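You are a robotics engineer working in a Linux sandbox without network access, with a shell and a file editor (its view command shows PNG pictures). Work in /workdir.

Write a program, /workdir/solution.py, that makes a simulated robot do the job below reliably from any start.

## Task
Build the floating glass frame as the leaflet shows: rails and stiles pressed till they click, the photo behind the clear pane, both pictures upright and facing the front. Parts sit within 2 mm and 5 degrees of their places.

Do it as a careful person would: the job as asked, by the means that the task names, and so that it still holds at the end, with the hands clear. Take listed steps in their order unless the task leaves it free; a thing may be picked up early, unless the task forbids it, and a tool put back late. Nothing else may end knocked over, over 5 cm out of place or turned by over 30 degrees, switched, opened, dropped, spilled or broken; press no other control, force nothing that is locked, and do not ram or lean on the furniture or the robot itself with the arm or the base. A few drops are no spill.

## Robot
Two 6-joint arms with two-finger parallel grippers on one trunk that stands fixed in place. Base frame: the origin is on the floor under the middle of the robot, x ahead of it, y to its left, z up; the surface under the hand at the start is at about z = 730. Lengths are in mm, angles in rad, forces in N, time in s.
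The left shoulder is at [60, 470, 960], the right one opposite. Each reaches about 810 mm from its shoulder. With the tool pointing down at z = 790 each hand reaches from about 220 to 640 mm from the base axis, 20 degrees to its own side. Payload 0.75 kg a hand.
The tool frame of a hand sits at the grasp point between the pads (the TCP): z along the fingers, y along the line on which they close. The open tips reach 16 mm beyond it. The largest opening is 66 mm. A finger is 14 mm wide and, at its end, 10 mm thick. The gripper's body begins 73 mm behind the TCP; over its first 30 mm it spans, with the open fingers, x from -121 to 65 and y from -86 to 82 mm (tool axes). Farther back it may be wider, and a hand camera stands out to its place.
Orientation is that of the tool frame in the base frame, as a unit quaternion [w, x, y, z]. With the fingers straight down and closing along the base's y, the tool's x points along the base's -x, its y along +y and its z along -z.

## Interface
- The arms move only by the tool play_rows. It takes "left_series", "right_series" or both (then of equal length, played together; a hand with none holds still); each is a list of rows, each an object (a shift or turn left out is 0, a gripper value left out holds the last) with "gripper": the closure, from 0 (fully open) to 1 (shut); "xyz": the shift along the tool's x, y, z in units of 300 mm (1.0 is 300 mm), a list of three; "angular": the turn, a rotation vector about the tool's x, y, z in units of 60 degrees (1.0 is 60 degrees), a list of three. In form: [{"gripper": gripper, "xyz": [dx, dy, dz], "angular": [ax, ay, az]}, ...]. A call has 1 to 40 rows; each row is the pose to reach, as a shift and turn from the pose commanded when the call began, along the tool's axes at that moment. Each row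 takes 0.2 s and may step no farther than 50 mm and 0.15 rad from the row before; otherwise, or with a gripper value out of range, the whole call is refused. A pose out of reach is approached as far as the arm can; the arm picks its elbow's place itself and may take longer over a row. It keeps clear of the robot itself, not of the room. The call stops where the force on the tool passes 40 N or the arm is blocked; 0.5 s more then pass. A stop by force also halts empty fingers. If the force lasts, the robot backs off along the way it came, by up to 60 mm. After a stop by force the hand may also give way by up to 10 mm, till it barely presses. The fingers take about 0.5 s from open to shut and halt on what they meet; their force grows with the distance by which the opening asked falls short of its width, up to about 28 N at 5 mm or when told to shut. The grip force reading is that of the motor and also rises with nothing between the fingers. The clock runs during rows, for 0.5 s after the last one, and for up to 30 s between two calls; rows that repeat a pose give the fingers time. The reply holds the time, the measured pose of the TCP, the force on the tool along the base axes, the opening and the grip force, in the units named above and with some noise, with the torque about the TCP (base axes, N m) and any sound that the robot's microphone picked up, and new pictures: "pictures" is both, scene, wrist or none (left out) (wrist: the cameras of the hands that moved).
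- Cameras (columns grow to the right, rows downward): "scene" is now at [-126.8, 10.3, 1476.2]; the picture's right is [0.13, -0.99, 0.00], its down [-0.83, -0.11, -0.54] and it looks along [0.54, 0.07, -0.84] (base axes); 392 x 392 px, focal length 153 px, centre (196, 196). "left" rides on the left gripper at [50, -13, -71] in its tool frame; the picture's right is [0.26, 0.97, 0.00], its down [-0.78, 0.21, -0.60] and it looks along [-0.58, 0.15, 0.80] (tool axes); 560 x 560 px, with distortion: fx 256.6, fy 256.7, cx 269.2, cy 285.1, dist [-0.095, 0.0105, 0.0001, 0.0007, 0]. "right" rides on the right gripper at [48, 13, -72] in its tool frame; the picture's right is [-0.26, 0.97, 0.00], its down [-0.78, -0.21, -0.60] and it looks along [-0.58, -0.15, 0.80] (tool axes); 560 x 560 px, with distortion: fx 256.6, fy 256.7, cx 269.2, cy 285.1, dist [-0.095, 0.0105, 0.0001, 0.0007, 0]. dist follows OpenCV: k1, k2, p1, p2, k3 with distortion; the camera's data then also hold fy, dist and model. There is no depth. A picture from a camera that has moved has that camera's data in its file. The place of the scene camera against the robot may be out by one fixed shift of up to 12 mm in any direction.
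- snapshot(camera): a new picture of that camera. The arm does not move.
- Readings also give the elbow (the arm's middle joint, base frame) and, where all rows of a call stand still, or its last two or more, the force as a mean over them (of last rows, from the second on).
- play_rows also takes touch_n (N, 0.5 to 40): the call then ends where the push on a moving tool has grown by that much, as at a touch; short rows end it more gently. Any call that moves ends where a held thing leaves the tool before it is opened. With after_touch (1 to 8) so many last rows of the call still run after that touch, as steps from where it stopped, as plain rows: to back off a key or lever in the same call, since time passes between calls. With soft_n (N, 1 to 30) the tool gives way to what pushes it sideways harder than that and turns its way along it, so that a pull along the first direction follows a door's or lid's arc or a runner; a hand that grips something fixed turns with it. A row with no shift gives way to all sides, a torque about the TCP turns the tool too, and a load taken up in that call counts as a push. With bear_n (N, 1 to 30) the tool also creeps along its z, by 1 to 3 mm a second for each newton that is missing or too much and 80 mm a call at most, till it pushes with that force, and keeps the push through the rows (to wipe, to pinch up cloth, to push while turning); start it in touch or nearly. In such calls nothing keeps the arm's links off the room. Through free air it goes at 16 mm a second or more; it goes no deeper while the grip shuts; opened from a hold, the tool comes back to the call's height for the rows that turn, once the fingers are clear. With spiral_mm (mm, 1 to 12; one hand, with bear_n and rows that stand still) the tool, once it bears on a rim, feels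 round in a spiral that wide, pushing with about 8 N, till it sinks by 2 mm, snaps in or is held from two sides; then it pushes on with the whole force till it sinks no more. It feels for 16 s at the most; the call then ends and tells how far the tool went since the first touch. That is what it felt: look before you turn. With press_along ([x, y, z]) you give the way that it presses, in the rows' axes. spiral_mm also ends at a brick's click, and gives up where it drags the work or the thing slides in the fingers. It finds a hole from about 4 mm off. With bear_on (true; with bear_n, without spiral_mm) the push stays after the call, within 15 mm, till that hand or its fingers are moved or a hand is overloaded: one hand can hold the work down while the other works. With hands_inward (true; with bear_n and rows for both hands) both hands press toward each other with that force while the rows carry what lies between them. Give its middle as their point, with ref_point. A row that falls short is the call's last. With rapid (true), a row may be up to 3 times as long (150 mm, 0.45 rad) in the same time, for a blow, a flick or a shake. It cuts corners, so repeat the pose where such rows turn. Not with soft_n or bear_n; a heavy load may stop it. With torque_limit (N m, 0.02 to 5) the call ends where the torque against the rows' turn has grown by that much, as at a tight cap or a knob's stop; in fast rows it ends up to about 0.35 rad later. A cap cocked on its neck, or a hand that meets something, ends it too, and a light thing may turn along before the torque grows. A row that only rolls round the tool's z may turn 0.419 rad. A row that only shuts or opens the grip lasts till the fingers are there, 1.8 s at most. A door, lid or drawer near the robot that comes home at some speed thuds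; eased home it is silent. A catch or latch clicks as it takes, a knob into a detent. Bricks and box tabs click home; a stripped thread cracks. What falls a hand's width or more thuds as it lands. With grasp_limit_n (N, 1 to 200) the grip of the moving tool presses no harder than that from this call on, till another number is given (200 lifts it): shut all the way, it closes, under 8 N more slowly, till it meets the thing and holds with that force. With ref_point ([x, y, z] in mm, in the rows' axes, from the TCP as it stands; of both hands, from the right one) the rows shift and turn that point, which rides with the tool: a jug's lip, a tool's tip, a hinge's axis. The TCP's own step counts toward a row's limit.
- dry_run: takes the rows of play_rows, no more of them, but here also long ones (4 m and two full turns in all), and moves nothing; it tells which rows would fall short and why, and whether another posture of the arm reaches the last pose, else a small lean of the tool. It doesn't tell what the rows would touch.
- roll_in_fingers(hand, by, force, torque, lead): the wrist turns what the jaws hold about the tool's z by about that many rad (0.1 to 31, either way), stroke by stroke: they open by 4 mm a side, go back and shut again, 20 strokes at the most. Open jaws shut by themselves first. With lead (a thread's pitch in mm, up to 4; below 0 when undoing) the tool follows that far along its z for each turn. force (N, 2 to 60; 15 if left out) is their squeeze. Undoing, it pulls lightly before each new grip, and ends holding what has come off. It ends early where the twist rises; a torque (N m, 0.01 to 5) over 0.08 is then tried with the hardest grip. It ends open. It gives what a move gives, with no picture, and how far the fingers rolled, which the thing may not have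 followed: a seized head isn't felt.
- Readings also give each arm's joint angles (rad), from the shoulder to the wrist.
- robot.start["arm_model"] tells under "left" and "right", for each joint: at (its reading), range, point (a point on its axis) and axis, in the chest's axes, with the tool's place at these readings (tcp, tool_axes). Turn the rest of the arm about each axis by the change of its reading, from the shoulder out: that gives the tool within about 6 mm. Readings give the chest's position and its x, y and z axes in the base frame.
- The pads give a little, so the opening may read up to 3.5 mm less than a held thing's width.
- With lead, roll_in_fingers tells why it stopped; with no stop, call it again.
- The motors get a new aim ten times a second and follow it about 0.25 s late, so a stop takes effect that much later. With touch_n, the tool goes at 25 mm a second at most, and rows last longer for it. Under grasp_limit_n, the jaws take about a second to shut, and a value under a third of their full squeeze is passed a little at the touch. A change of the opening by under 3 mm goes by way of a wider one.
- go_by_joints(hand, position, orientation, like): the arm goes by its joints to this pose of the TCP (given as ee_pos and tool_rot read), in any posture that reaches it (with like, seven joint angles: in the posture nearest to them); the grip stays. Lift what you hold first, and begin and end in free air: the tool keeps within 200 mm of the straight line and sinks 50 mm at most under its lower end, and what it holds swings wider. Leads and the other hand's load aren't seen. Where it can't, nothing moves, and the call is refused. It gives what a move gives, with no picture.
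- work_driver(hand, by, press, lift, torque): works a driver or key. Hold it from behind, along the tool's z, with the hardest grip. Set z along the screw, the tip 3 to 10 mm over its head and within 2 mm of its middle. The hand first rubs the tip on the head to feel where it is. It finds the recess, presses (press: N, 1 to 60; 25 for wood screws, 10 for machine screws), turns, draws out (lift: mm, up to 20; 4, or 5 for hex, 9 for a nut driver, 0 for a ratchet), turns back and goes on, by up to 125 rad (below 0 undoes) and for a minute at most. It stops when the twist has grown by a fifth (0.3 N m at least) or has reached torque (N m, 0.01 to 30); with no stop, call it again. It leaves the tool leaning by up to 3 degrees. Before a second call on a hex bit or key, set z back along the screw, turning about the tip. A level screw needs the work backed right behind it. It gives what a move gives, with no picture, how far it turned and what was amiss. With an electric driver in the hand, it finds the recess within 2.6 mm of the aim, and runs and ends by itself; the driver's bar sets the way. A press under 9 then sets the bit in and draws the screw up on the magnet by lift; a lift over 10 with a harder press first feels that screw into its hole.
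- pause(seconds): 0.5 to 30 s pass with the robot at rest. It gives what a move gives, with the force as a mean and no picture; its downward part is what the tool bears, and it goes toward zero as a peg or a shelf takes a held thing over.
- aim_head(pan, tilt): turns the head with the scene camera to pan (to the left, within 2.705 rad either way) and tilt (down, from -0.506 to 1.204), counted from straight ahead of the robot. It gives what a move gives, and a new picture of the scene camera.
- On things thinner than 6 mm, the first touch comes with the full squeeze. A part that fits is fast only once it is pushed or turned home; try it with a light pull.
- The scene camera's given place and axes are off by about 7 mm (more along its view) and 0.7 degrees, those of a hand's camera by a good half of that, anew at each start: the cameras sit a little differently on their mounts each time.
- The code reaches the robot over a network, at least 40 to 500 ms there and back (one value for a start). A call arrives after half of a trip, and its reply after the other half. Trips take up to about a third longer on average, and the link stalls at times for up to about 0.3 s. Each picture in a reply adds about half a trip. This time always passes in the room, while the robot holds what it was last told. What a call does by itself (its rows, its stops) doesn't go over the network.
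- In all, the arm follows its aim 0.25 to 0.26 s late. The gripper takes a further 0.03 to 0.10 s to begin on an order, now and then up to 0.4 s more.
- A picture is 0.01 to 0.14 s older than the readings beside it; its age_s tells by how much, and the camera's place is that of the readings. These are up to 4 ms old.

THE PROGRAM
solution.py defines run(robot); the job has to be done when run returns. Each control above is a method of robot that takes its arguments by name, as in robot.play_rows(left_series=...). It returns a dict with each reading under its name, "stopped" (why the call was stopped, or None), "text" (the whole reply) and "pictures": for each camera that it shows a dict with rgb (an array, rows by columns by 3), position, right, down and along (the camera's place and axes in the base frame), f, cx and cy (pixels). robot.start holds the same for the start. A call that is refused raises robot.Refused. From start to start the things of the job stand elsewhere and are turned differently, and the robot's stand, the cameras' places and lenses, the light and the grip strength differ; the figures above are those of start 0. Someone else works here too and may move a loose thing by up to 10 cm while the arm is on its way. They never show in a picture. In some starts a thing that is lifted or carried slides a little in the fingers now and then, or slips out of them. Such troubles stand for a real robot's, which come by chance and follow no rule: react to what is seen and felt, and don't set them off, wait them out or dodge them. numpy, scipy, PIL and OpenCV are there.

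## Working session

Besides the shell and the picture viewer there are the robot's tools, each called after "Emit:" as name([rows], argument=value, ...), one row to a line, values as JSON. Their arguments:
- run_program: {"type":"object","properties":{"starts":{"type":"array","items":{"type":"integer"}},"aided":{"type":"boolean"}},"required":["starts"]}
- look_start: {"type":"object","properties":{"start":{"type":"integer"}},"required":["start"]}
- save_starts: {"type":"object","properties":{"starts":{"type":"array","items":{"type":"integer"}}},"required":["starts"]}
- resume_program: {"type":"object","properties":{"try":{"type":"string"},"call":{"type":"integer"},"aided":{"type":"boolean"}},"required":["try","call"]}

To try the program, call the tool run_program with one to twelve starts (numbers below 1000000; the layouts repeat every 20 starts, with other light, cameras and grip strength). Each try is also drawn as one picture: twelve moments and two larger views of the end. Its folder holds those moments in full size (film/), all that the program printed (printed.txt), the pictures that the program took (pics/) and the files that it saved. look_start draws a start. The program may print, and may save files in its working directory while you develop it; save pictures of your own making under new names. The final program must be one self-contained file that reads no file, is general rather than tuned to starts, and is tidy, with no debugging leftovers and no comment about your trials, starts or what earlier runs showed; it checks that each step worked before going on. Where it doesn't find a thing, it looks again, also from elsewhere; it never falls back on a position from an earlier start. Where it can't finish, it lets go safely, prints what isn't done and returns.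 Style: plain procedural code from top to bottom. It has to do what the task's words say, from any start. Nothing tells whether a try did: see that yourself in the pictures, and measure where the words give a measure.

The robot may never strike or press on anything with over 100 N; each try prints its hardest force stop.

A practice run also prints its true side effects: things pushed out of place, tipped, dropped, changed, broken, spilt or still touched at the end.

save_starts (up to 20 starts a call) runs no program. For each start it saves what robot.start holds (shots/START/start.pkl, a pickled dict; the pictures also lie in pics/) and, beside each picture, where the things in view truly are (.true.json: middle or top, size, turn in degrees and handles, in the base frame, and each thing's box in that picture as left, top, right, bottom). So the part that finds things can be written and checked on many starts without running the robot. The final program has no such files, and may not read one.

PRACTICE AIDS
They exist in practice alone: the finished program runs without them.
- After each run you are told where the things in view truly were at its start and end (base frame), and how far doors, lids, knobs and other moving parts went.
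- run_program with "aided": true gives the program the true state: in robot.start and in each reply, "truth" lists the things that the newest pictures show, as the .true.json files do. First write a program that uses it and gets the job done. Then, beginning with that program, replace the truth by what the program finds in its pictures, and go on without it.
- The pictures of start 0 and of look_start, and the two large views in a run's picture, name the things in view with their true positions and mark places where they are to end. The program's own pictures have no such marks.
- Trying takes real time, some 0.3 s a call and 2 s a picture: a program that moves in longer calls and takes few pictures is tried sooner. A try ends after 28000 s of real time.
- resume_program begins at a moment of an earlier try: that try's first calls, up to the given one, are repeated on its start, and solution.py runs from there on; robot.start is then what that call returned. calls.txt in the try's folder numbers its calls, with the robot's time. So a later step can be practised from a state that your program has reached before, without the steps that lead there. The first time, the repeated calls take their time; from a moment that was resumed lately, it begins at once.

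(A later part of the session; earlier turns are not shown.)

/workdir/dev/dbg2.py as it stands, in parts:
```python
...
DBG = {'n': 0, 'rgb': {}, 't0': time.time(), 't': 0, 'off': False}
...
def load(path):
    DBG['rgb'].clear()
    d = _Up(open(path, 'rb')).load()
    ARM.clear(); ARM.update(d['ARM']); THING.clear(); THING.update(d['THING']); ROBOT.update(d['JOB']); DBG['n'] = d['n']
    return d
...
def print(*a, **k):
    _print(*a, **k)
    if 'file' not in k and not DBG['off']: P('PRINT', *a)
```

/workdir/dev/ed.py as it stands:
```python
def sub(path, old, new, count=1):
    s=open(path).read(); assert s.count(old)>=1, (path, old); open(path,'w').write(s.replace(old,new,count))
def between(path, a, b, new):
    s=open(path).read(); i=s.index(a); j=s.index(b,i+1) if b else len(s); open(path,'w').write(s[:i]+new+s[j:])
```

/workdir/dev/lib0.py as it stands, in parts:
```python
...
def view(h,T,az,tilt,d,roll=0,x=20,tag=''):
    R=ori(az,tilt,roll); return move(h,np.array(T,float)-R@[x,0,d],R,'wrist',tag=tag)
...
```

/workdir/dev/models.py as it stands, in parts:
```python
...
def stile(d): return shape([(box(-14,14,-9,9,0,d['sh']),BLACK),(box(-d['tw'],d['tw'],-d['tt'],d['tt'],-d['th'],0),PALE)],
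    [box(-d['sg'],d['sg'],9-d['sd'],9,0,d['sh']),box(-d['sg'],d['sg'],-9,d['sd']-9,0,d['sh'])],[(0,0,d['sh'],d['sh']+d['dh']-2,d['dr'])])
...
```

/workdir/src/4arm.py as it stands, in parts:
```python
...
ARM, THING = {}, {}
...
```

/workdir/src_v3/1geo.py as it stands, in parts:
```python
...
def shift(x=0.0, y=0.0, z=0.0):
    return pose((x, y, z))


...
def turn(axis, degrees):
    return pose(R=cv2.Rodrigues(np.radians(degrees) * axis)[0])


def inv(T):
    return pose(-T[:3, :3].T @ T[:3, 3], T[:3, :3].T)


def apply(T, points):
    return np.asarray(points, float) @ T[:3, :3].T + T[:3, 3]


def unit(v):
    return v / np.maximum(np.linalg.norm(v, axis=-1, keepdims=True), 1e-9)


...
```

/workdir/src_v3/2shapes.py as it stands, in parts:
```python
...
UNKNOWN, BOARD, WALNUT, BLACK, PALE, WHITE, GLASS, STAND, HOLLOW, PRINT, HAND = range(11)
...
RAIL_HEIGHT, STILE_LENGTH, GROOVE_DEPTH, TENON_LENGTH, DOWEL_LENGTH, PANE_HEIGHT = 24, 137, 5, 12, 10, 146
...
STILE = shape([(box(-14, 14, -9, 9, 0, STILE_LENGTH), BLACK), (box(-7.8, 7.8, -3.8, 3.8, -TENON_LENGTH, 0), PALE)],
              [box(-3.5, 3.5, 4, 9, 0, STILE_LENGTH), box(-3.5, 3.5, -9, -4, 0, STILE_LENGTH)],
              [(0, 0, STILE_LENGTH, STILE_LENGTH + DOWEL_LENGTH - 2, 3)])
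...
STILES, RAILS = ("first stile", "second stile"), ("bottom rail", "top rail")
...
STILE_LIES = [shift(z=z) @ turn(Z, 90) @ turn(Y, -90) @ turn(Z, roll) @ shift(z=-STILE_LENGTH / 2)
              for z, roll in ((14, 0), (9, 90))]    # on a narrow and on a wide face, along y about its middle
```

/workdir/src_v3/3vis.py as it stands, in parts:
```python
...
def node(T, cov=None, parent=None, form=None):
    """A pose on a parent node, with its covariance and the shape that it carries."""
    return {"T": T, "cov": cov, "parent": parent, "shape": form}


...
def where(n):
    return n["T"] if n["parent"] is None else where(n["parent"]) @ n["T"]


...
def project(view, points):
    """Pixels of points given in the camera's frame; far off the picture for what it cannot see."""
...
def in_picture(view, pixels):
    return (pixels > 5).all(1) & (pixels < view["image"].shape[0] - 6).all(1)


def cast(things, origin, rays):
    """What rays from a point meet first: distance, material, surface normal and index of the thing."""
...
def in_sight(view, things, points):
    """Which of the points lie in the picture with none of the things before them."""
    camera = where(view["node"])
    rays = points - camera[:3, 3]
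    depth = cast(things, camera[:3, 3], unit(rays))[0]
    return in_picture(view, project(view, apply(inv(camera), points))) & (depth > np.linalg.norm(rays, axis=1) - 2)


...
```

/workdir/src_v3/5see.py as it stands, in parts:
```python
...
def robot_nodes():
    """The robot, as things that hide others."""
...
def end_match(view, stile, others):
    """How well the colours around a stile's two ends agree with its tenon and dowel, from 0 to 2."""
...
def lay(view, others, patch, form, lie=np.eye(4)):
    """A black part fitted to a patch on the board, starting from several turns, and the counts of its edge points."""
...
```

```bash
cd /workdir && cat > dev/g6.py <<'EOF'
exec(open('dev/off.py').read()); exec(open('dev/dbg2.py').read()); DBG['off']=True
def end_misfit(view, stile, others):
    """How badly the colours around each end of a stile's body agree with a drawing of it (log of the squared error)."""
    camera, errors = where(view["node"]), []
    grid = np.mgrid[-16:17, -16:17].reshape(2, -1).T
    for end in apply(where(stile), [[0, 0, -3], [0, 0, STILE_LENGTH + 3]]):
        points = end + grid @ camera[:3, :2].T
        pixels = project(view, apply(inv(camera), points)).astype(np.float32)
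        _, material, normal, _ = cast([stile] + others, camera[:3, 3], unit(points - camera[:3, 3]))
        kinds = [material == PALE, np.isin(material, (BLACK, HOLLOW)), (material == PALE) * normal[:, 2], (material == BLACK) * normal[:, 2]]
        terms = np.c_[np.stack([cv2.GaussianBlur(k.reshape(33, 33).astype(float), (0, 0), 1).ravel() for k in kinds], 1), grid, np.ones(len(grid))]
        used = in_picture(view, pixels) & np.isin(material, (PALE, BLACK, HOLLOW, BOARD))
        best = np.inf
        for d in itertools.product((-1, -.5, 0, .5, 1), repeat=2):
            colour = np.log(cv2.remap(view["image"], pixels[None] + np.float32(d), None, cv2.INTER_LINEAR)[0])
            colour = (colour - GREY * colour.mean(1, keepdims=True))[used]
            best = min(best, np.mean((terms[used] @ np.linalg.lstsq(terms[used], colour, rcond=None)[0] - colour) ** 2))
        errors.append(np.log(best))
    return np.array(errors)
recs=pickle.load(open('/tmp/g5_a.pkl','rb'))+pickle.load(open('/tmp/g5_b.pkl','rb'))
last=None
for r in recs:
    if r['kind'] not in sys.argv[1]: continue
    if r['f']!=last:
        d=load(r['f']); view=ARM[d['hands'][0]]['view']; last=r['f']
        for k in RAILS+STILES: THING.pop(k,None)
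        others=list(THING.values())+robot_nodes()
    T,c=r['s0']; a=node(T,None,form=STILE); b=node(T@shift(z=STILE_LENGTH)@turn(Y,180),None,form=STILE)
    if T[0,2]>0: a,b=b,a   # a = true direction (tenon +x)
    out='%s %s %s d=%3.0f '%(r['f'][5:16],r['f'][-7:-4],r['kind'],r['dist'])+' '.join('%s %3d/%3d/%3d'%(k,*r[k][1][:3]) for k in ('bot','top','s0','s1'))
    out+=' old %.2f %.2f'%(end_match(view,a,others),end_match(view,b,others))
    for GREY in (.5,.9):
        out+='  %s'%(end_misfit(view,b,others)[::-1]-end_misfit(view,a,others))
    print(out,flush=True)
EOF
python dev/g6.py S > /tmp/g6S.txt & python dev/g6.py TB > /tmp/g6T.txt; wait; cat /tmp/g6S.txt | cut -c1-170 | awk 'NR<=200' | sed 's/_start/ /' | wc -l;  cat /tmp/g6S.txt | sed 's/_start/ /; s/bot.*top/top/' | head -100
```

```text
63
021 21 005 S d=372 top  70/108/108 s0 189/191/212 s1  85/141/223 old 1.67 0.72  [ 0.16 -0.02]  [0.38 0.05]
021 21 005 S d=353 top  67/108/108 s0 123/123/178 s1  86/124/223 old 1.51 0.95  [ 0.17 -0.07]  [ 0.5  -0.06]
021 23 005 S d=318 top  69/ 98/ 98 s0 107/107/163 s1 101/133/217 old 1.52 0.65  [ 0.18 -0.09]  [ 0.45 -0.1 ]
021 23 009 S d=291 top  81/ 98/ 98 s0  63/100/110 s1 104/119/208 old 0.66 0.75  [-0.01  0.03]  [ 0.01 -0.05]
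021 23 009 S d=297 top  86/108/108 s0 141/141/178 s1 106/136/226 old 1.53 0.69  [0.56 0.19]  [0.43 0.03]
021 23 011 S d=360 top  66/108/108 s0 133/134/194 s1  87/121/183 old 0.94 1.04  [ 0.47 -0.02]  [ 0.28 -0.  ]
021 23 011 S d=342 top  76/108/108 s0 108/109/166 s1  95/131/224 old 1.28 0.91  [ 0.28 -0.15]  [ 0.44 -0.09]
021 23 013 S d=319 top  74/108/108 s0 107/108/166 s1  96/133/225 old 1.42 0.89  [ 0.32 -0.15]  [ 0.49 -0.13]
021 28 011 S d=306 top  77/105/105 s0 108/108/166 s1  80/122/222 old 1.47 0.85  [0.18 0.02]  [ 0.55 -0.04]
021 30 007 S d=326 top  18/ 58/ 58 s0  27/ 61/106 s1  44/ 85/165 old 0.46 0.32  [ 0.06 -0.05]  [ 0.05 -0.07]
021 31 007 S d=350 top  67/108/108 s0 111/111/170 s1  78/125/224 old 1.64 0.56  [ 0.29 -0.03]  [ 0.28 -0.02]
021 31 007 S d=336 top  81/108/108 s0 132/132/178 s1  89/128/226 old 1.62 1.04  [ 0.26 -0.05]  [ 0.49 -0.12]
023 40 007 S d=337 top  86/108/108 s0 107/107/167 s1  96/124/224 old 1.53 0.71  [ 0.41 -0.  ]  [ 0.32 -0.01]
023 40 007 S d=325 top  72/104/104 s0 118/122/193 s1  90/134/227 old 1.51 0.94  [ 0.2 -0.1]  [ 0.49 -0.13]
023 40 011 S d=389 top  65/108/108 s0  84/ 84/171 s1  84/139/224 old 0.89 0.64  [0.19 0.02]  [0.25 0.01]
023 41 007 S d=314 top  73/103/103 s0  82/ 89/178 s1  92/125/221 old 1.57 0.68  [ 0.27 -0.01]  [ 0.51 -0.18]
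023 41 009 S d=330 top  49/ 56/ 56 s0  95/125/189 s1  91/138/160 old 0.90 0.25  [0.26 0.  ]  [0.53 0.  ]
023 41 009 S d=329 top  50/ 58/ 58 s0  96/ 96/108 s1  68/ 90/165 old 1.66 0.64  [0.41 0.02]  [ 0.42 -0.05]
023 42 005 S d=358 top  60/108/108 s0 116/117/187 s1  72/127/224 old 1.53 0.68  [ 0.28 -0.06]  [ 0.3  -0.05]
023 42 005 S d=340 top  76/108/108 s0 108/108/167 s1  85/123/226 old 1.49 0.90  [ 0.38 -0.05]  [ 0.47 -0.09]
023 43 005 S d=338 top  66/108/108 s0 115/119/169 s1 103/148/226 old 1.69 0.59  [0.22 0.19]  [ 0.47 -0.08]
023 43 007 S d=322 top  65/108/108 s0 156/164/204 s1  98/140/227 old 1.59 0.81  [0.59 0.15]  [ 0.51 -0.02]
023 43 009 S d=361 top  63/108/108 s0 147/147/182 s1 106/161/225 old 1.67 0.56  [0.25 0.09]  [ 0.42 -0.  ]
023 44 005 S d=349 top  57/108/108 s0  87/ 98/174 s1  85/132/224 old 1.13 0.60  [0.34 0.04]  [ 0.16 -0.07]
023 44 005 S d=330 top  64/108/108 s0 108/108/167 s1  82/125/224 old 1.55 0.84  [ 0.39 -0.02]  [ 0.31 -0.06]
023 44 007 S d=339 top  54/108/108 s0 111/111/171 s1  77/ 96/184 old 1.51 0.71  [0.38 0.03]  [0.23 0.  ]
023 44 007 S d=323 top  80/108/108 s0 101/108/167 s1  98/137/226 old 1.50 0.84  [ 0.41 -0.08]  [ 0.38 -0.12]
023 44 009 S d=345 top  56/108/108 s0 108/110/171 s1  84/127/224 old 1.47 0.56  [0.45 0.  ]  [0.21 0.  ]
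023 44 009 S d=328 top  77/108/108 s0 108/108/167 s1  86/126/225 old 1.39 0.92  [ 0.36 -0.01]  [ 0.39 -0.02]
023 44 011 S d=346 top  64/108/108 s0 149/151/209 s1  90/129/223 old 1.43 0.73  [ 0.34 -0.01]  [ 0.24 -0.02]
023 44 011 S d=329 top  77/108/108 s0 135/137/195 s1  90/129/225 old 1.42 0.88  [ 0.44 -0.03]  [ 0.45 -0.09]
023 44 013 S d=328 top  30/ 58/ 58 s0  74/ 96/108 s1  97/128/171 old 1.48 0.65  [0.21 0.01]  [ 0.24 -0.05]
023 44 013 S d=336 top  80/108/108 s0 121/122/179 s1 100/132/226 old 1.54 0.82  [0.33 0.03]  [ 0.21 -0.05]
023 46 005 S d=324 top  43/ 95/ 95 s0  97/ 97/156 s1  81/107/187 old 1.54 0.60  [ 0.31 -0.05]  [ 0.47 -0.02]
023 46 007 S d=278 top  63/ 98/ 98 s0  52/ 99/108 s1  66/107/203 old 0.98 0.69  [0.   0.08]  [ 0.01 -0.03]
023 46 007 S d=284 top  59/ 94/ 94 s0 168/170/197 s1 101/136/216 old 1.65 0.63  [ 0.28 -0.08]  [ 0.48 -0.17]
023 46 009 S d=335 top  78/103/103 s0 142/142/200 s1 133/161/220 old 1.62 0.74  [ 0.21 -0.04]  [ 0.44 -0.14]
023 48 009 S d=335 top  67/108/108 s0 110/110/170 s1  69/123/223 old 1.64 0.77  [ 0.29 -0.05]  [0.51 0.07]
023 48 009 S d=322 top  77/108/108 s0 150/150/179 s1 100/138/225 old 1.55 0.96  [ 0.44 -0.2 ]  [ 0.68 -0.17]
023 50 005 S d=386 top  69/ 90/ 90 s0 132/134/179 s1 101/133/223 old 0.89 0.85  [ 0.68 -0.01]  [ 0.58 -0.02]
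023 50 007 S d=303 top  64/ 98/ 98 s0  61/ 61/102 s1 110/182/206 old 1.52 0.93  [0.12 0.02]  [ 0.23 -0.04]
023 50 009 S d=295 top  45/ 58/ 58 s0  91/ 91/153 s1  98/149/166 old 1.47 1.06  [0.25 0.18]  [ 0.42 -0.04]
023 50 009 S d=296 top  83/103/103 s0 155/155/199 s1 124/155/226 old 1.51 0.80  [0.53 0.05]  [0.33 0.02]
023 50 011 S d=337 top  76/106/106 s0 143/143/202 s1  90/125/221 old 0.90 1.05  [ 0.2  -0.12]  [ 0.2  -0.08]
023 51 007 S d=340 top  85/108/108 s0 113/114/172 s1  89/122/225 old 0.89 0.83  [ 0.08 -0.  ]  [ 0.39 -0.01]
023 51 007 S d=332 top  30/ 58/ 58 s0  93/ 93/102 s1  71/ 94/165 old 0.86 0.84  [ 0.18 -0.09]  [ 0.47 -0.06]
023 51 009 S d=346 top  56/ 69/ 69 s0 104/104/169 s1  78/138/223 old 0.87 0.76  [0.18 0.02]  [0.57 0.06]
023 51 009 S d=334 top  77/103/103 s0  87/ 87/157 s1  90/129/221 old 0.86 1.05  [0.27 0.04]  [ 0.6  -0.03]
023 51 011 S d=348 top  51/108/108 s0 107/107/167 s1  69/120/224 old 1.48 0.64  [0.22 0.02]  [0.5  0.04]
023 51 011 S d=338 top  71/103/103 s0 110/110/162 s1 125/161/220 old 0.90 0.93  [ 0.27 -0.13]  [ 0.58 -0.07]
023 51 013 S d=329 top  60/108/108 s0 138/138/167 s1 104/161/225 old 1.62 0.77  [0.23 0.07]  [ 0.53 -0.  ]
023 51 013 S d=323 top  70/ 98/ 98 s0  98/ 98/104 s1  97/134/207 old 1.52 0.91  [ 0.23 -0.03]  [ 0.43 -0.11]
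023 54 005 S d=287 top  51/ 58/ 58 s0  87/ 87/139 s1  58/ 72/165 old 1.54 0.56  [0.31 0.34]  [0.76 0.01]
023 54 005 S d=290 top  73/ 92/ 92 s0 144/145/199 s1 131/155/213 old 1.68 0.66  [0.33 0.08]  [ 0.48 -0.1 ]
023 54 007 S d=359 top  61/ 94/ 94 s0 147/147/178 s1  87/146/225 old 0.94 1.02  [0.19 0.01]  [0.39 0.03]
023 57 005 S d=342 top  65/ 94/ 94 s0  94/ 94/155 s1  73/108/192 old 1.33 1.07  [ 0.29 -0.12]  [ 0.54 -0.1 ]
023 57 007 S d=342 top  77/108/108 s0 107/107/167 s1  99/138/224 old 1.64 0.90  [ 0.48 -0.  ]  [ 0.4  -0.02]
023 57 007 S d=331 top  82/108/108 s0 146/149/205 s1 101/137/227 old 1.52 0.87  [ 0.28 -0.04]  [ 0.58 -0.1 ]
023 59 005 S d=328 top  60/104/104 s0 109/109/165 s1  91/135/221 old 1.37 0.88  [ 0.27 -0.05]  [ 0.37 -0.05]
023 59 007 S d=290 top  71/108/108 s0 152/152/205 s1 104/134/225 old 0.88 0.65  [0.23 0.05]  [0.3  0.02]
023 59 007 S d=285 top  73/ 98/ 98 s0  93/104/106 s1  92/128/206 old 0.75 0.82  [ 0.12 -0.06]  [ 0.21 -0.  ]
023 59 009 S d=328 top  85/108/108 s0 120/120/173 s1  97/134/226 old 0.90 0.39  [0.25 0.  ]  [0.29 0.01]
023 59 009 S d=320 top  33/ 58/ 58 s0  98/ 98/104 s1  75/ 95/163 old 0.67 0.83  [0.24 0.03]  [ 0.35 -0.03]
```

```bash
cd /workdir && sort -k3,3 -s /tmp/g6T.txt | sed 's/_start/ /; s/ old.*\]  \[/ [/' | head -100
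```

```text
021 21 003 B d=283 bot 158/158/158 top  55/ 58/ 58 s0  39/ 67/106 s1 131/136/164 [ 0.01 -0.01]
021 23 007 B d=321 bot 197/200/200 top  94/ 98/ 98 s0  42/ 68/104 s1 171/180/205 [-0.01 -0.01]
021 24 003 B d=309 bot 175/189/189 top  53/ 68/ 68 s0  48/ 89/172 s1 132/152/186 [-0. -0.]
021 28 003 B d=318 bot 174/174/174 top  47/ 68/ 68 s0 121/135/146 s1 141/153/176 [ 0.01 -0.05]
021 28 003 B d=386 bot  57/103/199 top  47/108/108 s0  92/156/178 s1  29/ 92/184 [0.07 0.04]
021 28 009 B d=346 bot 170/202/206 top  87/103/103 s0  91/111/165 s1 162/182/207 [ 0.01 -0.  ]
021 30 003 B d=309 bot 168/200/200 top  62/ 98/ 98 s0  59/ 94/110 s1 146/182/204 [-0. -0.]
021 31 003 B d=301 bot 191/191/191 top  88/ 89/ 89 s0  84/ 94/112 s1 158/164/193 [-0.01  0.01]
021 34 003 B d=311 bot 158/159/159 top  57/ 58/ 58 s0  37/ 52/ 66 s1 131/140/165 [ 0. -0.]
023 40 003 B d=302 bot 158/158/158 top  56/ 58/ 58 s0  97/137/207 s1 120/134/175 [ 0.   -0.01]
023 40 009 B d=336 bot 149/150/150 top  75/ 78/ 78 s0  89/110/173 s1 130/137/157 [-0.   -0.07]
023 40 009 B d=337 bot  46/ 46/142 top  40/ 40/ 40 s0  84/ 89/149 s1  40/ 51/143 [ 0.12 -0.18]
023 41 003 B d=309 bot 152/155/159 top  50/ 58/ 58 s0  45/ 74/106 s1 128/139/170 [ 0.   -0.01]
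023 42 003 B d=341 bot 130/158/158 top  76/ 95/ 95 s0  55/ 72/142 s1 102/138/165 [0.01 0.  ]
023 43 003 B d=326 bot 214/215/215 top  90/108/108 s0 107/118/168 s1 147/154/186 [ 0. -0.]
023 44 003 B d=288 bot 153/177/177 top  77/108/108 s0 122/154/183 s1 171/195/229 [0.01 0.  ]
023 46 003 B d=319 bot 168/168/174 top  75/108/108 s0  60/ 75/168 s1 137/140/183 [ 0.01 -0.  ]
023 48 003 B d=333 bot 201/204/214 top  97/108/108 s0  88/134/196 s1 137/148/179 [0.01 0.02]
023 48 007 B d=342 bot 142/153/158 top  38/ 58/ 58 s0  89/125/193 s1 122/136/168 [0.01 0.  ]
023 50 003 B d=271 bot 180/180/180 top  56/ 68/ 68 s0 127/173/205 s1 153/153/183 [ 0. -0.]
023 51 003 B d=260 bot 178/199/199 top  62/ 98/ 98 s0  67/ 86/105 s1 145/174/202 [ 0.   -0.01]
023 54 003 B d=308 bot 200/200/200 top  97/ 98/ 98 s0  51/ 92/110 s1 172/179/208 [-0.    0.01]
023 57 003 B d=325 bot 159/159/159 top  49/ 49/ 49 s0  79/ 86/107 s1 125/135/164 [ 0.   -0.02]
023 59 003 B d=319 bot 161/174/174 top  61/ 79/ 79 s0  47/ 83/137 s1 136/152/195 [0.   0.02]
021 21 005 T d=337 bot  56/ 77/159 top  58/ 58/ 58 s0  38/ 63/106 s1  66/ 74/170 [0. 0.]
021 23 005 T d=311 bot  58/ 67/159 top  58/ 58/ 58 s0  48/ 54/111 s1  64/ 75/170 [0.01 0.  ]
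021 23 011 T d=330 bot  59/ 69/159 top  47/ 58/ 58 s0  49/ 57/133 s1  54/ 70/165 [ 0.01 -0.01]
021 23 013 T d=310 bot  96/105/200 top  59/ 98/ 98 s0  40/ 52/ 64 s1  98/109/206 [ 0.01 -0.02]
021 28 005 T d=287 bot  75/118/199 top  43/ 59/ 59 s0  54/ 92/106 s1  48/ 75/170 [0. 0.]
021 28 011 T d=299 bot  55/ 63/160 top  58/ 58/ 58 s0  49/ 92/106 s1  36/ 75/170 [-0.   -0.02]
021 28 013 T d=310 bot  85/120/214 top 103/108/108 s0  91/147/205 s1  56/ 84/187 [-0.   -0.01]
021 30 007 T d=352 bot  69/ 86/182 top  67/ 67/ 67 s0 118/187/212 s1  27/ 40/143 [-0.   -0.01]
021 31 005 T d=350 bot  81/125/206 top  58/ 58/ 58 s0  55/ 90/174 s1  63/ 70/171 [0.01 0.01]
021 31 007 T d=330 bot  57/ 65/159 top  58/ 58/ 58 s0  27/ 62/106 s1  55/ 73/169 [-0.   -0.01]
023 40 005 T d=286 bot  94/105/200 top  95/ 98/ 98 s0  41/ 92/110 s1  95/110/208 [ 0.02 -0.  ]
023 40 011 T d=339 bot  56/ 87/162 top  58/ 58/ 58 s0  39/ 75/156 s1  63/ 74/175 [0. 0.]
023 41 005 T d=339 bot  69/ 83/159 top  98/ 98/ 98 s0  47/ 55/107 s1  92/102/202 [-0.   -0.01]
023 41 007 T d=313 bot  69/113/206 top  56/103/103 s0  56/ 91/137 s1  75/119/221 [0.   0.01]
023 41 009 T d=349 bot  45/ 75/175 top 108/108/108 s0  84/147/211 s1 105/121/225 [-0.   -0.02]
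023 42 005 T d=329 bot  91/100/200 top  97/ 98/ 98 s0  45/ 92/108 s1  96/108/206 [-0.   -0.01]
023 43 005 T d=329 bot  99/106/200 top  96/ 98/ 98 s0  46/ 92/112 s1  96/107/206 [-0.   -0.02]
023 43 007 T d=331 bot  49/ 79/174 top 108/108/108 s0  69/116/166 s1  63/ 81/183 [-0.   -0.03]
023 43 009 T d=342 bot  82/115/206 top 103/103/103 s0  90/138/201 s1 107/116/217 [-0.   -0.03]
023 44 005 T d=316 bot  94/103/200 top  98/ 98/ 98 s0  50/ 53/106 s1  98/105/206 [0.01 0.01]
023 44 007 T d=316 bot  60/111/200 top  82/ 98/ 98 s0  27/ 63/106 s1  77/106/202 [ 0. -0.]
023 44 009 T d=318 bot  81/114/200 top  88/ 98/ 98 s0  40/ 92/110 s1  95/108/206 [-0.   -0.02]
023 44 011 T d=319 bot  69/118/200 top  56/ 98/ 98 s0  29/ 92/110 s1  73/111/208 [-0.  0.]
023 44 013 T d=333 bot  73/126/207 top  85/108/108 s0  83/129/199 s1  53/ 83/185 [-0.   -0.03]
023 46 005 T d=312 bot 103/104/200 top  98/ 98/ 98 s0  47/ 55/107 s1  91/103/206 [-0. -0.]
023 46 009 T d=334 bot  58/ 93/179 top  72/ 72/ 72 s0  79/117/184 s1  71/ 72/174 [0.01 0.01]
023 48 005 T d=336 bot  89/132/213 top 104/104/104 s0  89/139/199 s1 114/124/227 [0. 0.]
023 48 009 T d=318 bot  60/ 63/158 top  58/ 58/ 58 s0  47/ 89/115 s1  62/ 72/175 [-0.01 -0.01]
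023 50 007 T d=315 bot  70/125/214 top 108/108/108 s0  57/108/165 s1 100/120/223 [ 0.01 -0.05]
023 50 011 T d=323 bot  72/112/200 top  98/ 98/ 98 s0  49/ 55/ 63 s1  97/109/206 [ 0.03 -0.  ]
023 51 005 T d=331 bot  75/117/200 top  89/ 89/ 89 s0  38/ 68/101 s1  99/108/206 [-0.   -0.01]
023 51 009 T d=329 bot  56/ 65/158 top  58/ 58/ 58 s0  51/ 90/112 s1  64/ 72/176 [-0.   -0.01]
023 51 011 T d=336 bot  93/113/206 top 103/103/103 s0 102/149/205 s1  93/113/217 [-0.   -0.02]
023 51 013 T d=330 bot  96/120/214 top 108/108/108 s0 107/149/207 s1  72/ 83/185 [-0.   -0.02]
023 54 005 T d=320 bot  80/119/214 top 108/108/108 s0  88/138/173 s1  99/104/206 [ 0.01 -0.01]
023 54 007 T d=323 bot  92/101/198 top  98/ 98/ 98 s0  47/ 52/ 66 s1  93/111/208 [-0.01 -0.04]
023 57 005 T d=328 bot  71/111/200 top  98/ 98/ 98 s0  47/ 92/108 s1  97/107/206 [ 0.01 -0.01]
023 57 007 T d=334 bot  30/ 75/174 top  88/108/108 s0  60/118/192 s1  59/ 81/184 [0.   0.01]
023 59 005 T d=319 bot  74/115/200 top  98/ 98/ 98 s0  53/ 92/110 s1  99/108/206 [0. 0.]
023 59 009 T d=323 bot  69/ 75/174 top 100/103/103 s0  73/114/159 s1  61/ 78/175 [-0.   -0.03]
```

```bash
cd /workdir && python - <<'EOF'
exec(open('dev/ed.py').read())
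between('src/5see.py','def end_match(','def lay(','''def end_misfit(view, stile, others):
    """How badly the colours around a stile's two ends agree with a drawing of its tenon and dowel (a logarithm)."""
    camera, misfit = where(view["node"]), 0
    grid = np.mgrid[-16:17, -16:17].reshape(2, -1).T
    for end in apply(where(stile), [[0, 0, -3], [0, 0, STILE_LENGTH + 3]]):
        points = end + grid @ camera[:3, :2].T
        pixels = project(view, apply(inv(camera), points)).astype(np.float32)
        _, material, normal, _ = cast([stile] + others, camera[:3, 3], unit(points - camera[:3, 3]))
        pale, black = material == PALE, np.isin(material, (BLACK, HOLLOW))
        drawing = np.c_[pale, black, pale * normal[:, 2], black * normal[:, 2]].reshape(33, 33, 4)
        terms = np.c_[cv2.GaussianBlur(drawing, (0, 0), 1).reshape(-1, 4), grid, np.ones(len(grid))]
        used, errors = in_picture(view, pixels) & (pale | black | (material == BOARD)), []
        for nudge in itertools.product((-1, -.5, 0, .5, 1), repeat=2):
            colour = np.log(cv2.remap(view["image"], pixels[None] + np.float32(nudge), None, cv2.INTER_LINEAR)[0])
            hue = (colour - .9 * colour.mean(1, keepdims=True))[used]
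            errors.append(np.sum((terms[used] @ np.linalg.lstsq(terms[used], hue, rcond=None)[0] - hue) ** 2))
        misfit += np.log(min(errors) / (used.sum() + 1) + 1e-6)
    return misfit


''')
between('src/5see.py','''    for name in [name for name in STILES if name not in THING][:1]:''','''    if "top rail" not in THING and''','''    for name, lie in itertools.product([name for name in STILES if name not in THING][:1], STILE_LIES):
        stile, (found, expected, *_) = lay(view, others, patch, STILE, lie)
        flipped = node(stile["T"] @ shift(z=STILE_LENGTH) @ turn(Y, 180), stile["cov"], form=STILE)
        evidence = end_misfit(view, flipped, others) - end_misfit(view, stile, others)
        if found > .88 * expected and abs(evidence) > .14:
            return name, stile if evidence > 0 else flipped
''')
EOF
cat dev/c7.py; cat dev/fake.py | head -80
```

```text
# identification offline over the search views of runs: c7.py RUNGLOB [keep]
exec(open('dev/off.py').read()); exec(open('dev/dbg2.py').read()); DBG['off']=True
import glob,collections
_lay=lay;_em=end_match; L=[]
def lay(*a):
    r=_lay(*a); L.append('%d/%d/%d'%tuple(r[1][:3])); return r
def end_match(*a):
    c=_em(*a); L.append('%.2f'%c); return c
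tot=collections.Counter()
for r in sorted(glob.glob('runs/'+sys.argv[1])):
  try: last=int([l for l in open(r+'/states.txt') if 'found' in l][0].split()[0])
  except Exception: last=14
  for f in sorted(glob.glob(r+'/seen_*.pkl')):
    if int(f[-7:-4])>last: break
    d=load(f); v=ARM[d['hands'][0]]['view']
    for n,t in THING.items(): t['shape']=SHAPES[n]
    if len(sys.argv)<3:
        for n in STILES+RAILS: THING.pop(n,None)
    for p in black_patches(v):
        if apart(where(v['node']),p)[0]>400: continue
        L.clear(); t=time.time(); res=identify(v,p); xy=(inv(where(THING['plinth']))@p)[:2,3]
        true='bottom' if xy[1]>150 else 'top' if xy[1]<-275 else 'first' if xy[1]<-150 else '?'
        got=res[0].split()[0].replace('second','first') if res else None
        tot[true,got if L else 'hidden']+=1
        if L and got!=true: print(r[5:],f[-7:-4],d['hands'][0][0],xy.round(),true,got,L,'%.1fs'%(time.time()-t))
print(tot)
# the whole program on an ideal robot without pictures: fake.py LAYOUT[:x,y] ...
exec(open('dev/c4.py').read())
import io
class Fake:
    class Refused(Exception): pass
    def __init__(s): s.cmd={h:frames(nominal(h),ARM[h]['command'])[-1] for h in HANDS}; s.op={h:66 for h in HANDS}; s.t=0
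    def play_rows(s,**a):
        (k,rows),=a.items(); h=k[:-7]; assert 1<=len(rows)<=40; last=np.eye(4); s.t+=.2*len(rows)+1.2; text=''
        for r in rows:
            if 'gripper' in r: s.op[h]=DBG['w'] if r['gripper']==1 else 66*(1-r['gripper']); continue
            T=from_twist(np.r_[np.array(r['xyz'])*300,np.array(r['angular'])*np.pi/3]); mm,dg=apart(last,T); last=T
            assert mm<=50 and dg<=8.59,(mm,dg)
        s.cmd[h]=s.cmd[h]@last; T=DBG.pop('to',None)
        T=frames(nominal(h),ARM[h]['read'])[-1] if T is None else T
        x,y,z,w=Rotation.from_matrix(T[:3,:3]).as_quat()
        return {'t':s.t,'text':DBG.pop('text',''),'stopped':None,h+'_ee_pos':T[:3,3],h+'_tool_rot':[w,x,y,z],h+'_opening':s.op[h],h+'_contact_force':[0,0,0]}
_p2,_b2,_pk2,_s2=play,bear,pick,send
def send(h,c):
    if 'goal' in DBG: DBG['to']=DBG.pop('goal')
    r=_s2(h,c); return r
def play(h,ps,touching=False):
    c=frames(nominal(h),ps[-1])[-1]; DBG['goal']=c; _p2(h,ps); take_reading(h,c)
def bear(h,steps,*a):
    DBG['goal']=steps[-1][0]
    if steps[-1][1][2]<-9.5: DBG['text']='heard: snap'
    _b2(h,steps,*a)
def pick(name,h,g,stop): DBG['w']=g[2]-.5; _pk2(name,h,g,stop)
def snapshots(h): return []
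def keyof(r): return ''
def interpret(v,wanted=()): return {n:np.full(5,100) for n in THING}
def get_bearings(r): ROBOT.update(robot=r,clicks=0,setbacks=0)
def P(*a):
    if a[0] in ('PLAN','DONE') or 0: _print('  ',*[x for x in (a if a[0]!='PLAN' else a[:6]+a[6:8]+a[10:])])
if '-q' in sys.argv:
    def P(*a):
        if a[0]=='PLAN': _print('  %s %s %s %s%s'%(a[1][:6],a[2][0],a[3][5:],a[5].round().astype(int)[1:],'' if a[11] is None else ' ->'),end='')
    def print(*a):
        if 'its place.' not in a[0]: _print(*a)
for a in sys.argv[1:]:
    if a[0]=='-': continue
    s,_,p=a.partition(':'); setup(int(s),eval(p) if p else None); _print('\nlayout',a,where(THING['plinth'])[:2,3])
    for h in HANDS:
        ARM[h]["command"] = ARM[h]["read"] + lead(h, ARM[h]["read"], np.zeros(6)); calibrate_camera(h,DBG['st']['pictures'][h])
    DBG['t']=0; run(Fake()); _print(' t',round(DBG['t']))
```

```bash
cd /workdir && cat > dev/g7.py <<'EOF'
exec(open('dev/off.py').read()); exec(open('dev/dbg2.py').read()); DBG['off']=True
import glob
def ev(view,T,others):
    a=node(T,None,form=STILE); b=node(T@shift(z=STILE_LENGTH)@turn(Y,180),None,form=STILE)
    return end_misfit(view,b,others)-end_misfit(view,a,others)
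if sys.argv[1]=='s1':
  recs=pickle.load(open('/tmp/g5_a.pkl','rb'))+pickle.load(open('/tmp/g5_b.pkl','rb')); last=None; res={}
  for r in recs:
    if r['f']!=last:
        d=load(r['f']); view=ARM[d['hands'][0]]['view']; last=r['f']
        for k in RAILS+STILES: THING.pop(k,None)
        others=list(THING.values())+robot_nodes()
    for k in ('s0','s1'):
        T,c=r[k]
        if c[0]>.88*c[1]: res.setdefault((r['kind'],k),[]).append(round(ev(view,T,others)*(1 if T[0,2]<0 else -1),2))
  for k,v in res.items(): print(k,sorted(v))
else:
  for f in sorted(glob.glob('runs/023_start*/seen_0*.pkl'))[::3]:
    d=load(f)
    for h in d['hands']:
      view=ARM[h]['view']; C=where(view['node'])
      for n in STILES:
        if n in THING and THING[n]['parent'] is None:
            T=THING[n]['T']; mid=apply(T,[0,0,68]); ray=mid-C[:3,3]; dist=np.linalg.norm(ray); c=ray@T[:3,2]/dist
            others=[t for k,t in THING.items() if k!=n]+robot_nodes()
            if 200<dist<400 and c<.15 and in_sight(view,others,apply(T,[[0,0,-14],[0,0,150]])).all(): print(f[5:],n,'d %.0f cos %.2f ev %.2f'%(dist,c,ev(view,T,others)),flush=True)
EOF
sed -i 's/^_lay=lay;_em=end_match/_lay=lay;_em=end_misfit/; s/def end_match/def end_misfit/' dev/c7.py
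timeout 500 python dev/g7.py s1 > /tmp/a.txt & timeout 300 python dev/g7.py r > /tmp/b.txt; wait; cat /tmp/a.txt | sed 's/np.float64//g; s/[()]//g'; head -50 /tmp/b.txt
```

```text
'B', 's1' [-0.07, -0.04, -0.03, -0.03, -0.01, -0.01, -0.0, 0.0, 0.01, 0.01, 0.01, 0.02, 0.03, 0.03, 0.03, 0.04, 0.09]
'T', 's1' [-0.15, -0.14, -0.12, -0.11, -0.08, -0.06, -0.06, -0.06, -0.05, -0.05, -0.03, -0.03, -0.02, -0.02, 0.01, 0.01, 0.02]
'S', 's0' [0.1, 0.11, 0.16, 0.18, 0.2, 0.21, 0.21, 0.23, 0.23, 0.25, 0.25, 0.25, 0.26, 0.26, 0.28, 0.28, 0.28, 0.29, 0.3, 0.31, 0.31, 0.32, 0.32, 0.33, 0.33, 0.34, 0.34, 0.34, 0.34, 0.34, 0.35, 0.35, 0.35, 0.36, 0.36, 0.38, 0.38, 0.38, 0.38, 0.38, 0.39, 0.39, 0.39, 0.42, 0.42, 0.43, 0.45, 0.45, 0.47, 0.48, 0.49, 0.51, 0.51, 0.51, 0.54, 0.58, 0.61, 0.76]
'T', 's0' [-0.05, 0.01, 0.02, 0.03]
'B', 's0' [-0.05, -0.05, -0.02, -0.0, -0.0]
023_start44/seen_007.pkl first stile d 320 cos 0.08 ev 0.09
023_start44/seen_007.pkl second stile d 339 cos -0.10 ev 0.21
023_start44/seen_019.pkl first stile d 316 cos 0.11 ev 0.06
023_start44/seen_025.pkl first stile d 307 cos 0.06 ev 0.01
023_start44/seen_025.pkl second stile d 323 cos -0.07 ev 0.28
023_start46/seen_009.pkl first stile d 335 cos -0.14 ev 0.29
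023_start46/seen_009.pkl second stile d 348 cos -0.18 ev 0.23
023_start51/seen_013.pkl first stile d 336 cos -0.02 ev 0.04
023_start51/seen_013.pkl second stile d 334 cos 0.00 ev 0.11
023_start51/seen_019.pkl first stile d 322 cos 0.03 ev 0.04
023_start51/seen_019.pkl second stile d 315 cos -0.05 ev 0.10
023_start51/seen_025.pkl first stile d 338 cos 0.13 ev 0.05
023_start51/seen_025.pkl second stile d 337 cos -0.15 ev 0.07
```

```bash
cd /workdir && python - <<'EOF'
exec(open('dev/ed.py').read())
between('src/5see.py','''    for name, lie in itertools.product(''','''    if "top rail" not in THING and''','''    for name in [name for name in STILES if name not in THING][:1]:
        for lie, enough in zip(STILE_LIES, (.15, .22)):
            stile, (found, expected, *_) = lay(view, others, patch, STILE, lie)
            flipped = node(stile["T"] @ shift(z=STILE_LENGTH) @ turn(Y, 180), stile["cov"], form=STILE)
            evidence = end_misfit(view, flipped, others) - end_misfit(view, stile, others)
            if found > .88 * expected and abs(evidence) > enough:
                return name, stile if evidence > 0 else flipped
''')
EOF
./ph 023_start50 "first stile"; grep -n "PLAN\|PRINT" runs/023_start50/log.txt | cut -c1-220 | head -20;  grep -n "PLAN\|PRINT" runs/023_start46/log.txt | cut -c1-220 | head
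```

```text
74BEGIN 96BEGIN 121DONE 
24:[11 68s] PLAN bottom rail left cost 0.8 pad [ 0.  0. 17.] dir [ 0.    0.5  -0.87] camx [-0.   -0.87 -0.5 ] stop None 4.6s
112:[45 153s] PRINT The bottom rail is in its place.
113:[45 153s] PLAN first stile right cost 1.3 pad [ 0.  0. 24.] dir [-1.  0.  0.] camx [-0.  0. -1.] stop [-172.15  -64.44   -6.04  -78.43  -62.87  -78.44] 6.5s
155:[64 210s] PLAN first stile left cost 0.5 pad [ 0.  0. 24.] dir [-0.91  0.   -0.42] camx [ 0.42 -0.   -0.91] stop None 1.5s
179:[74 231s] PRINT the grip on the first stile does not suit its place; trying again
206:[87 251s] PLAN first stile left cost 0.7 pad [ 0.  0. 34.] dir [-0.91  0.   -0.42] camx [ 0.42 -0.   -0.91] stop None 2.0s
293:[121 318s] PRINT The first stile is in its place.
294:[121 318s] PLAN second stile right cost 0.5 pad [ 0.  0. 24.] dir [-0.82  0.   -0.57] camx [ 0.57 -0.   -0.82] stop None 2.0s
504:[203 487s] PRINT The second stile is in its place.
505:[203 487s] PLAN photo pane left cost 0.6 pad [  0.   0. 134.] dir [ 0.   -0.57 -0.82] camx [-0.    0.82 -0.57] stop None 1.6s
526:[213 507s] PRINT the photo pane has slipped out of the fingers; trying again
536:[218 515s] PLAN photo pane left cost 0.6 pad [  0.   0. 134.] dir [ 0.   -0.57 -0.82] camx [ 0.   -0.82  0.57] stop None 1.6s
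764:[310 661s] PRINT The photo pane is in its place.
765:[310 661s] PLAN clear pane left cost 1.1 pad [  0.   0. 141.] dir [ 0.    0.57 -0.82] camx [-0.   -0.82 -0.57] stop None 1.4s
784:[319 680s] PRINT the clear pane has slipped out of the fingers; trying again
793:[324 691s] PLAN clear pane left cost 1.1 pad [  0.   0. 141.] dir [ 0.   -0.57 -0.82] camx [ 0.   -0.82  0.57] stop None 1.4s
1082:[431 877s] PRINT the clear pane does not go into its seat; trying again
1245:[491 984s] PRINT the clear pane does not go into its seat; trying again
1423:[544 1083s] PRINT for from now on
20:[9 46s] PLAN bottom rail left cost 4.8 pad [ 0. 55. 17.] dir [ 0.   -0.14 -0.99] camx [-0.    0.99 -0.14] stop [-139.28  209.93  -20.     -0.      0.    124.13] 10.3s
61:[28 90s] PLAN bottom rail left cost 0.0 pad [ 0.  0. 17.] dir [ 0.  0. -1.] camx [-0. -1. -0.] stop None 4.4s
146:[60 169s] PRINT The bottom rail is in its place.
147:[60 169s] PLAN first stile right cost 1.3 pad [ 0.  0. 24.] dir [-1.  0.  0.] camx [-0.  0. -1.] stop [-185.51 -122.95   -5.99  -84.41  -58.07  -84.41] 4.8s
165:[68 195s] PRINT the first stile is not between the fingers; trying again
173:[74 204s] PLAN first stile right cost 3.7 pad [ 0.  0. 70.] dir [-0.91  0.   -0.42] camx [-0.42 -0.    0.91] stop [-95.3   54.07  -5.96  38.67 -83.84  38.68] 3.2s
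212:[92 247s] PLAN first stile left cost 0.5 pad [ 0.  0. 24.] dir [-0.82  0.   -0.57] camx [ 0.57 -0.   -0.82] stop None 1.0s
300:[127 321s] PRINT The first stile is in its place.
301:[127 321s] PLAN second stile right cost 2.0 pad [ 0.  0. 50.] dir [-0.91  0.   -0.42] camx [ 0.42 -0.   -0.91] stop None 2.1s
394:[165 405s] PRINT The second stile is in its place.
```

```bash
cd /workdir && W=230 ./lg 023_start50 64 76 'innov' | head -40; W=230 ./lg 023_start46 60 74 'innov' | head -40
```

```text
[64 210s] LOOK ['right'] ['first stile'] 0.8s plinth 49/49 board 13/18 photo 390/395 clear 110/110 bottom 29/29 first 118/118(33/33)
[64 210s] first stile moved [-0. 0.18 1.45 -0.02 -0. -0.] at [-171.55 -62.84 -6.05 -78.47 -62.84 -78.47] sd [0.01 0.28 0.28 0.12 0. 0.]
[64 210s] PLAN first stile left cost 0.5 pad [0. 0. 24.] dir [-0.91 0. -0.42] camx [0.42 -0. -0.91] stop None 1.5s
[65 213s] l 1 at [309.05 427.51 1094.69] F [0.8, -0.4, 0.7] op 36.0 
[66 218s] r 19 at [319.94 -451.33 1093.77] F [0.9, 0.1, -0.3] op 35.0 
[66 218s] miss [0.09 -3.79 -3.57] [1.47 -0.16 -0.27] dq [-2.21 -0.37 1.02 1.79 -0.95 -1.79] side [0 0 0 0 0 0]
[67 223s] l 22 at [311.49 -19.15 789.44] F [0.2, -0.2, 0.8] op 36.0 
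[67 223s] miss [-0.09 6.05 -2.65] [0.93 -0.3 0.03] dq [0.1 -0.37 1.04 1.02 -0.23 -0.48] side [0 0 0 0 0 0]
[68 223s] LOOK ['left'] ['first stile'] 0.3s plinth 19/19 first 99/99(16/16)
[68 223s] first stile moved [-0. 0.18 -0.22 -0.05 0. 0.] at [-171.42 -63.03 -6.05 -78.51 -62.81 -78.52] sd [0.02 0.57 0.6 0.19 0. 0.]
[69 226s] l 4 at [309.67 -28.02 780.59] F [-2.0, 3.3, 0.8] op 36.0 
[69 226s] miss [-1.06 1.54 -2.44] [0.3 0.27 -0.] dq [0.02 0.15 0.2 -0.06 0.08 0.03] side [0 0 0 0 0 0]
[70 227s] l 6 at [308.31 -41.17 761.09] F [-2.4, 3.1, 1.2] op 36.0 
[70 227s] miss [0.09 -1.35 0.72] [-0.06 -0.04 -0.12] dq [-0.06 0.1 -0.36 0.1 0.19 -0.07] side [0 0 0 0 0 0]
[71 227s] LOOK ['left'] ['first stile'] 0.2s first 77/77(17/17)
[71 227s] first stile moved [0. -0.12 0.13 -0.02 0. 0.] at [-171.51 -62.88 -6.05 -78.53 -62.8 -78.53] sd [0.02 0.53 0.52 0.18 0. 0.]
[72 229s] l 1 at [308.79 -42.37 761.51] F [-1.0, 1.8, 1.9] op 17.5 
[73 231s] l 8 at [308.82 -42.16 792.06] F [3.0, -4.1, -1.6] op 16.7 
[73 231s] miss [0.03 0.2 -4.44] [0.17 -0.02 0.04] dq [-0.03 0.5 -0.04 0.01 -0.34 0.06] side [0 0 0 0 0 0]
[74 231s] LOOK ['left'] ['first stile'] 0.4s plinth 17/17 first 64/82(12/12)
[74 231s] first stile moved [-5.82 1.84 -0.62 0.56 -4.76 0.83] at [-169.84 -63.07 18.39 -82.15 -65.27 -74.98] sd [1.04 0.1 0.11 0.09 0.5 0.58]
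[74 231s] CHECKPOINT held first stile
[74 231s] BEGIN carry_over first stile
[74 231s] PRINT the grip on the first stile does not suit its place; trying again
[75 234s] l 3 at [308.95 -41.64 792.21] F [2.3, -3.3, -1.9] op 16.7 
[76 235s] r 3 at [319.06 -452.51 1093.38] F [2.4, 0.2, 1.4] op 35.0 
[60 169s] LOOK ['left', 'right'] ['bottom rail'] 1.0s plinth 352/395 board 44/53 photo 483/490 clear 211/223 backdr 26/28 bottom 343/343(60/60)
[60 169s] photo pane moved [0.5 0.9 -0.05 0.01 -0.06 -0.14] at [-28.24 240.52 -15.54 0.07 -1.55 0.06] sd [0.27 0.5 0.17 0.09 0.12 0.1]
[60 169s] clear pane moved [-0.74 -1.14 -0.03 0.03 -0.62 0.21] at [46.2 296.47 -15.97 0.03 -1.29 -0.17] sd [0.43 0.72 0.29 0.1 0.18 0.13]
[60 169s] bottom rail moved [-0.17 0.19 -0.03 0.06 0.14 -0.03] at [-26.17 0.19 -7.03 0.06 0.14 -0.03] sd [0.14 0.15 0.1 0.07 0.28 0.08]
[60 169s] RESULT let_go bottom rail None
[60 169s] DONE bottom rail [-0.17 0.19 -0.03 0.06 0.14 -0.03] clicks 1
[60 169s] CHECKPOINT in bottom rail
[60 169s] PRINT The bottom rail is in its place.
[60 169s] PLAN first stile right cost 1.3 pad [0. 0. 24.] dir [-1. 0. 0.] camx [-0. 0. -1.] stop [-185.51 -122.95 -5.99 -84.41 -58.07 -84.41] 4.8s
[61 177s] r 1 at [376.8 -8.61 856.42] F [-0.3, -1.3, 0.5] op 36.0 
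[62 185s] r 34 at [448.15 -156.01 795.] F [-3.1, -2.9, 0.3] op 36.0 
[62 185s] miss [-4.28 -0.84 -3.] [0.39 0.64 -0.13] dq [-0.04 -0.24 1.12 0.81 -0.64 -0.31] side [0 0 0 0 0 0]
[63 185s] LOOK ['right'] ['first stile'] 0.8s plinth 23/23 first 85/142(9/23) second 103/116 top ra 56/56
[63 185s] first stile moved [0. 4.95 -1.31 -1.41 -0. 0.] at [-44.16 -236.41 -5.99 -3.16 -89.96 -3.16] sd [0.02 0.39 0.37 0.18 0. 0.]
[63 185s] top rail moved [0.93 0.57 -0. 0. 0. -0.01] at [-106.77 -323.34 -19.99 0. -0. -91.56] sd [0.44 0.51 0.01 0. 0. 0.21]
[64 187s] r 3 at [455.95 -149.32 790.25] F [-1.1, -0.7, -0.3] op 36.0 
[64 187s] miss [1.89 0.29 2.25] [0.13 -0.29 -0.01] dq [-0.08 -0.12 -0.25 -0.1 0.06 -0.01] side [0 0 0 0 0 0]
[65 189s] r 6 at [458.25 -146.98 784.] F [-10.7, -9.2, 21.9] op 36.8 
[65 189s] miss [4.19 2.64 21.] [0.49 -1.1 -0.27] dq [0.05 -2.08 -0.48 -0.38 1.41 0.51] side [0 0 0 0 0 0]
[66 189s] LOOK ['right'] ['first stile'] 2.1s plinth 30/30 first 30/106(10/28) second 114/130 top ra 53/53
[66 189s] first stile moved [0. 0. 0. 0. 0. 0.] at [-44.02 -236.35 -5.99 -3.14 -89.96 -3.14] sd [0.02 0.39 0.37 0.18 0. 0.]
[67 193s] r 1 at [458.05 -147.11 783.82] F [-10.4, -9.5, 20.9] op 37.3 
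[68 195s] r 7 at [454.85 -149.29 795.5] F [0.1, 0.0, -1.4] op 35.9 
[68 195s] miss [-2.46 -1.83 -23.32] [-0.81 1.14 0.16] dq [-0.02 2.53 0.09 0.12 -1.23 -0.23] side [0 0 0 0 0 0]
[68 195s] PRINT the first stile is not between the fingers; trying again
[69 196s] l 3 at [502.34 85.94 816.34] F [-1.1, 1.0, -2.0] op 45.0 
[70 198s] r 3 at [454.86 -149.19 796.6] F [-0.1, 0.2, -2.0] op 35.9 
[72 199s] r 1 at [454.73 -149.06 796.22] F [4.7, 3.0, -1.4] op 66.1 
[73 204s] r 9 at [439.78 -164.37 970.46] F [2.7, 2.6, 1.2] op 66.1 
[73 204s] miss [-1.7 -0.64 0.14] [0.17 -0.2 0.21] dq [0.07 -0.6 0.97 0. -0.63 -0.14] side [0 0 0 0 0 0]
[74 204s] LOOK ['right'] () 0.7s plinth 214/237 board 17/17 backdr 122/122 bottom 125/125 second 149/149 top ra 98/103
[74 204s] PLAN first stile right cost 3.7 pad [0. 0. 70.] dir [-0.91 0. -0.42] camx [-0.42 -0. 0.91] stop [-95.3 54.07 -5.96 38.67 -83.84 38.68] 3.2s
```

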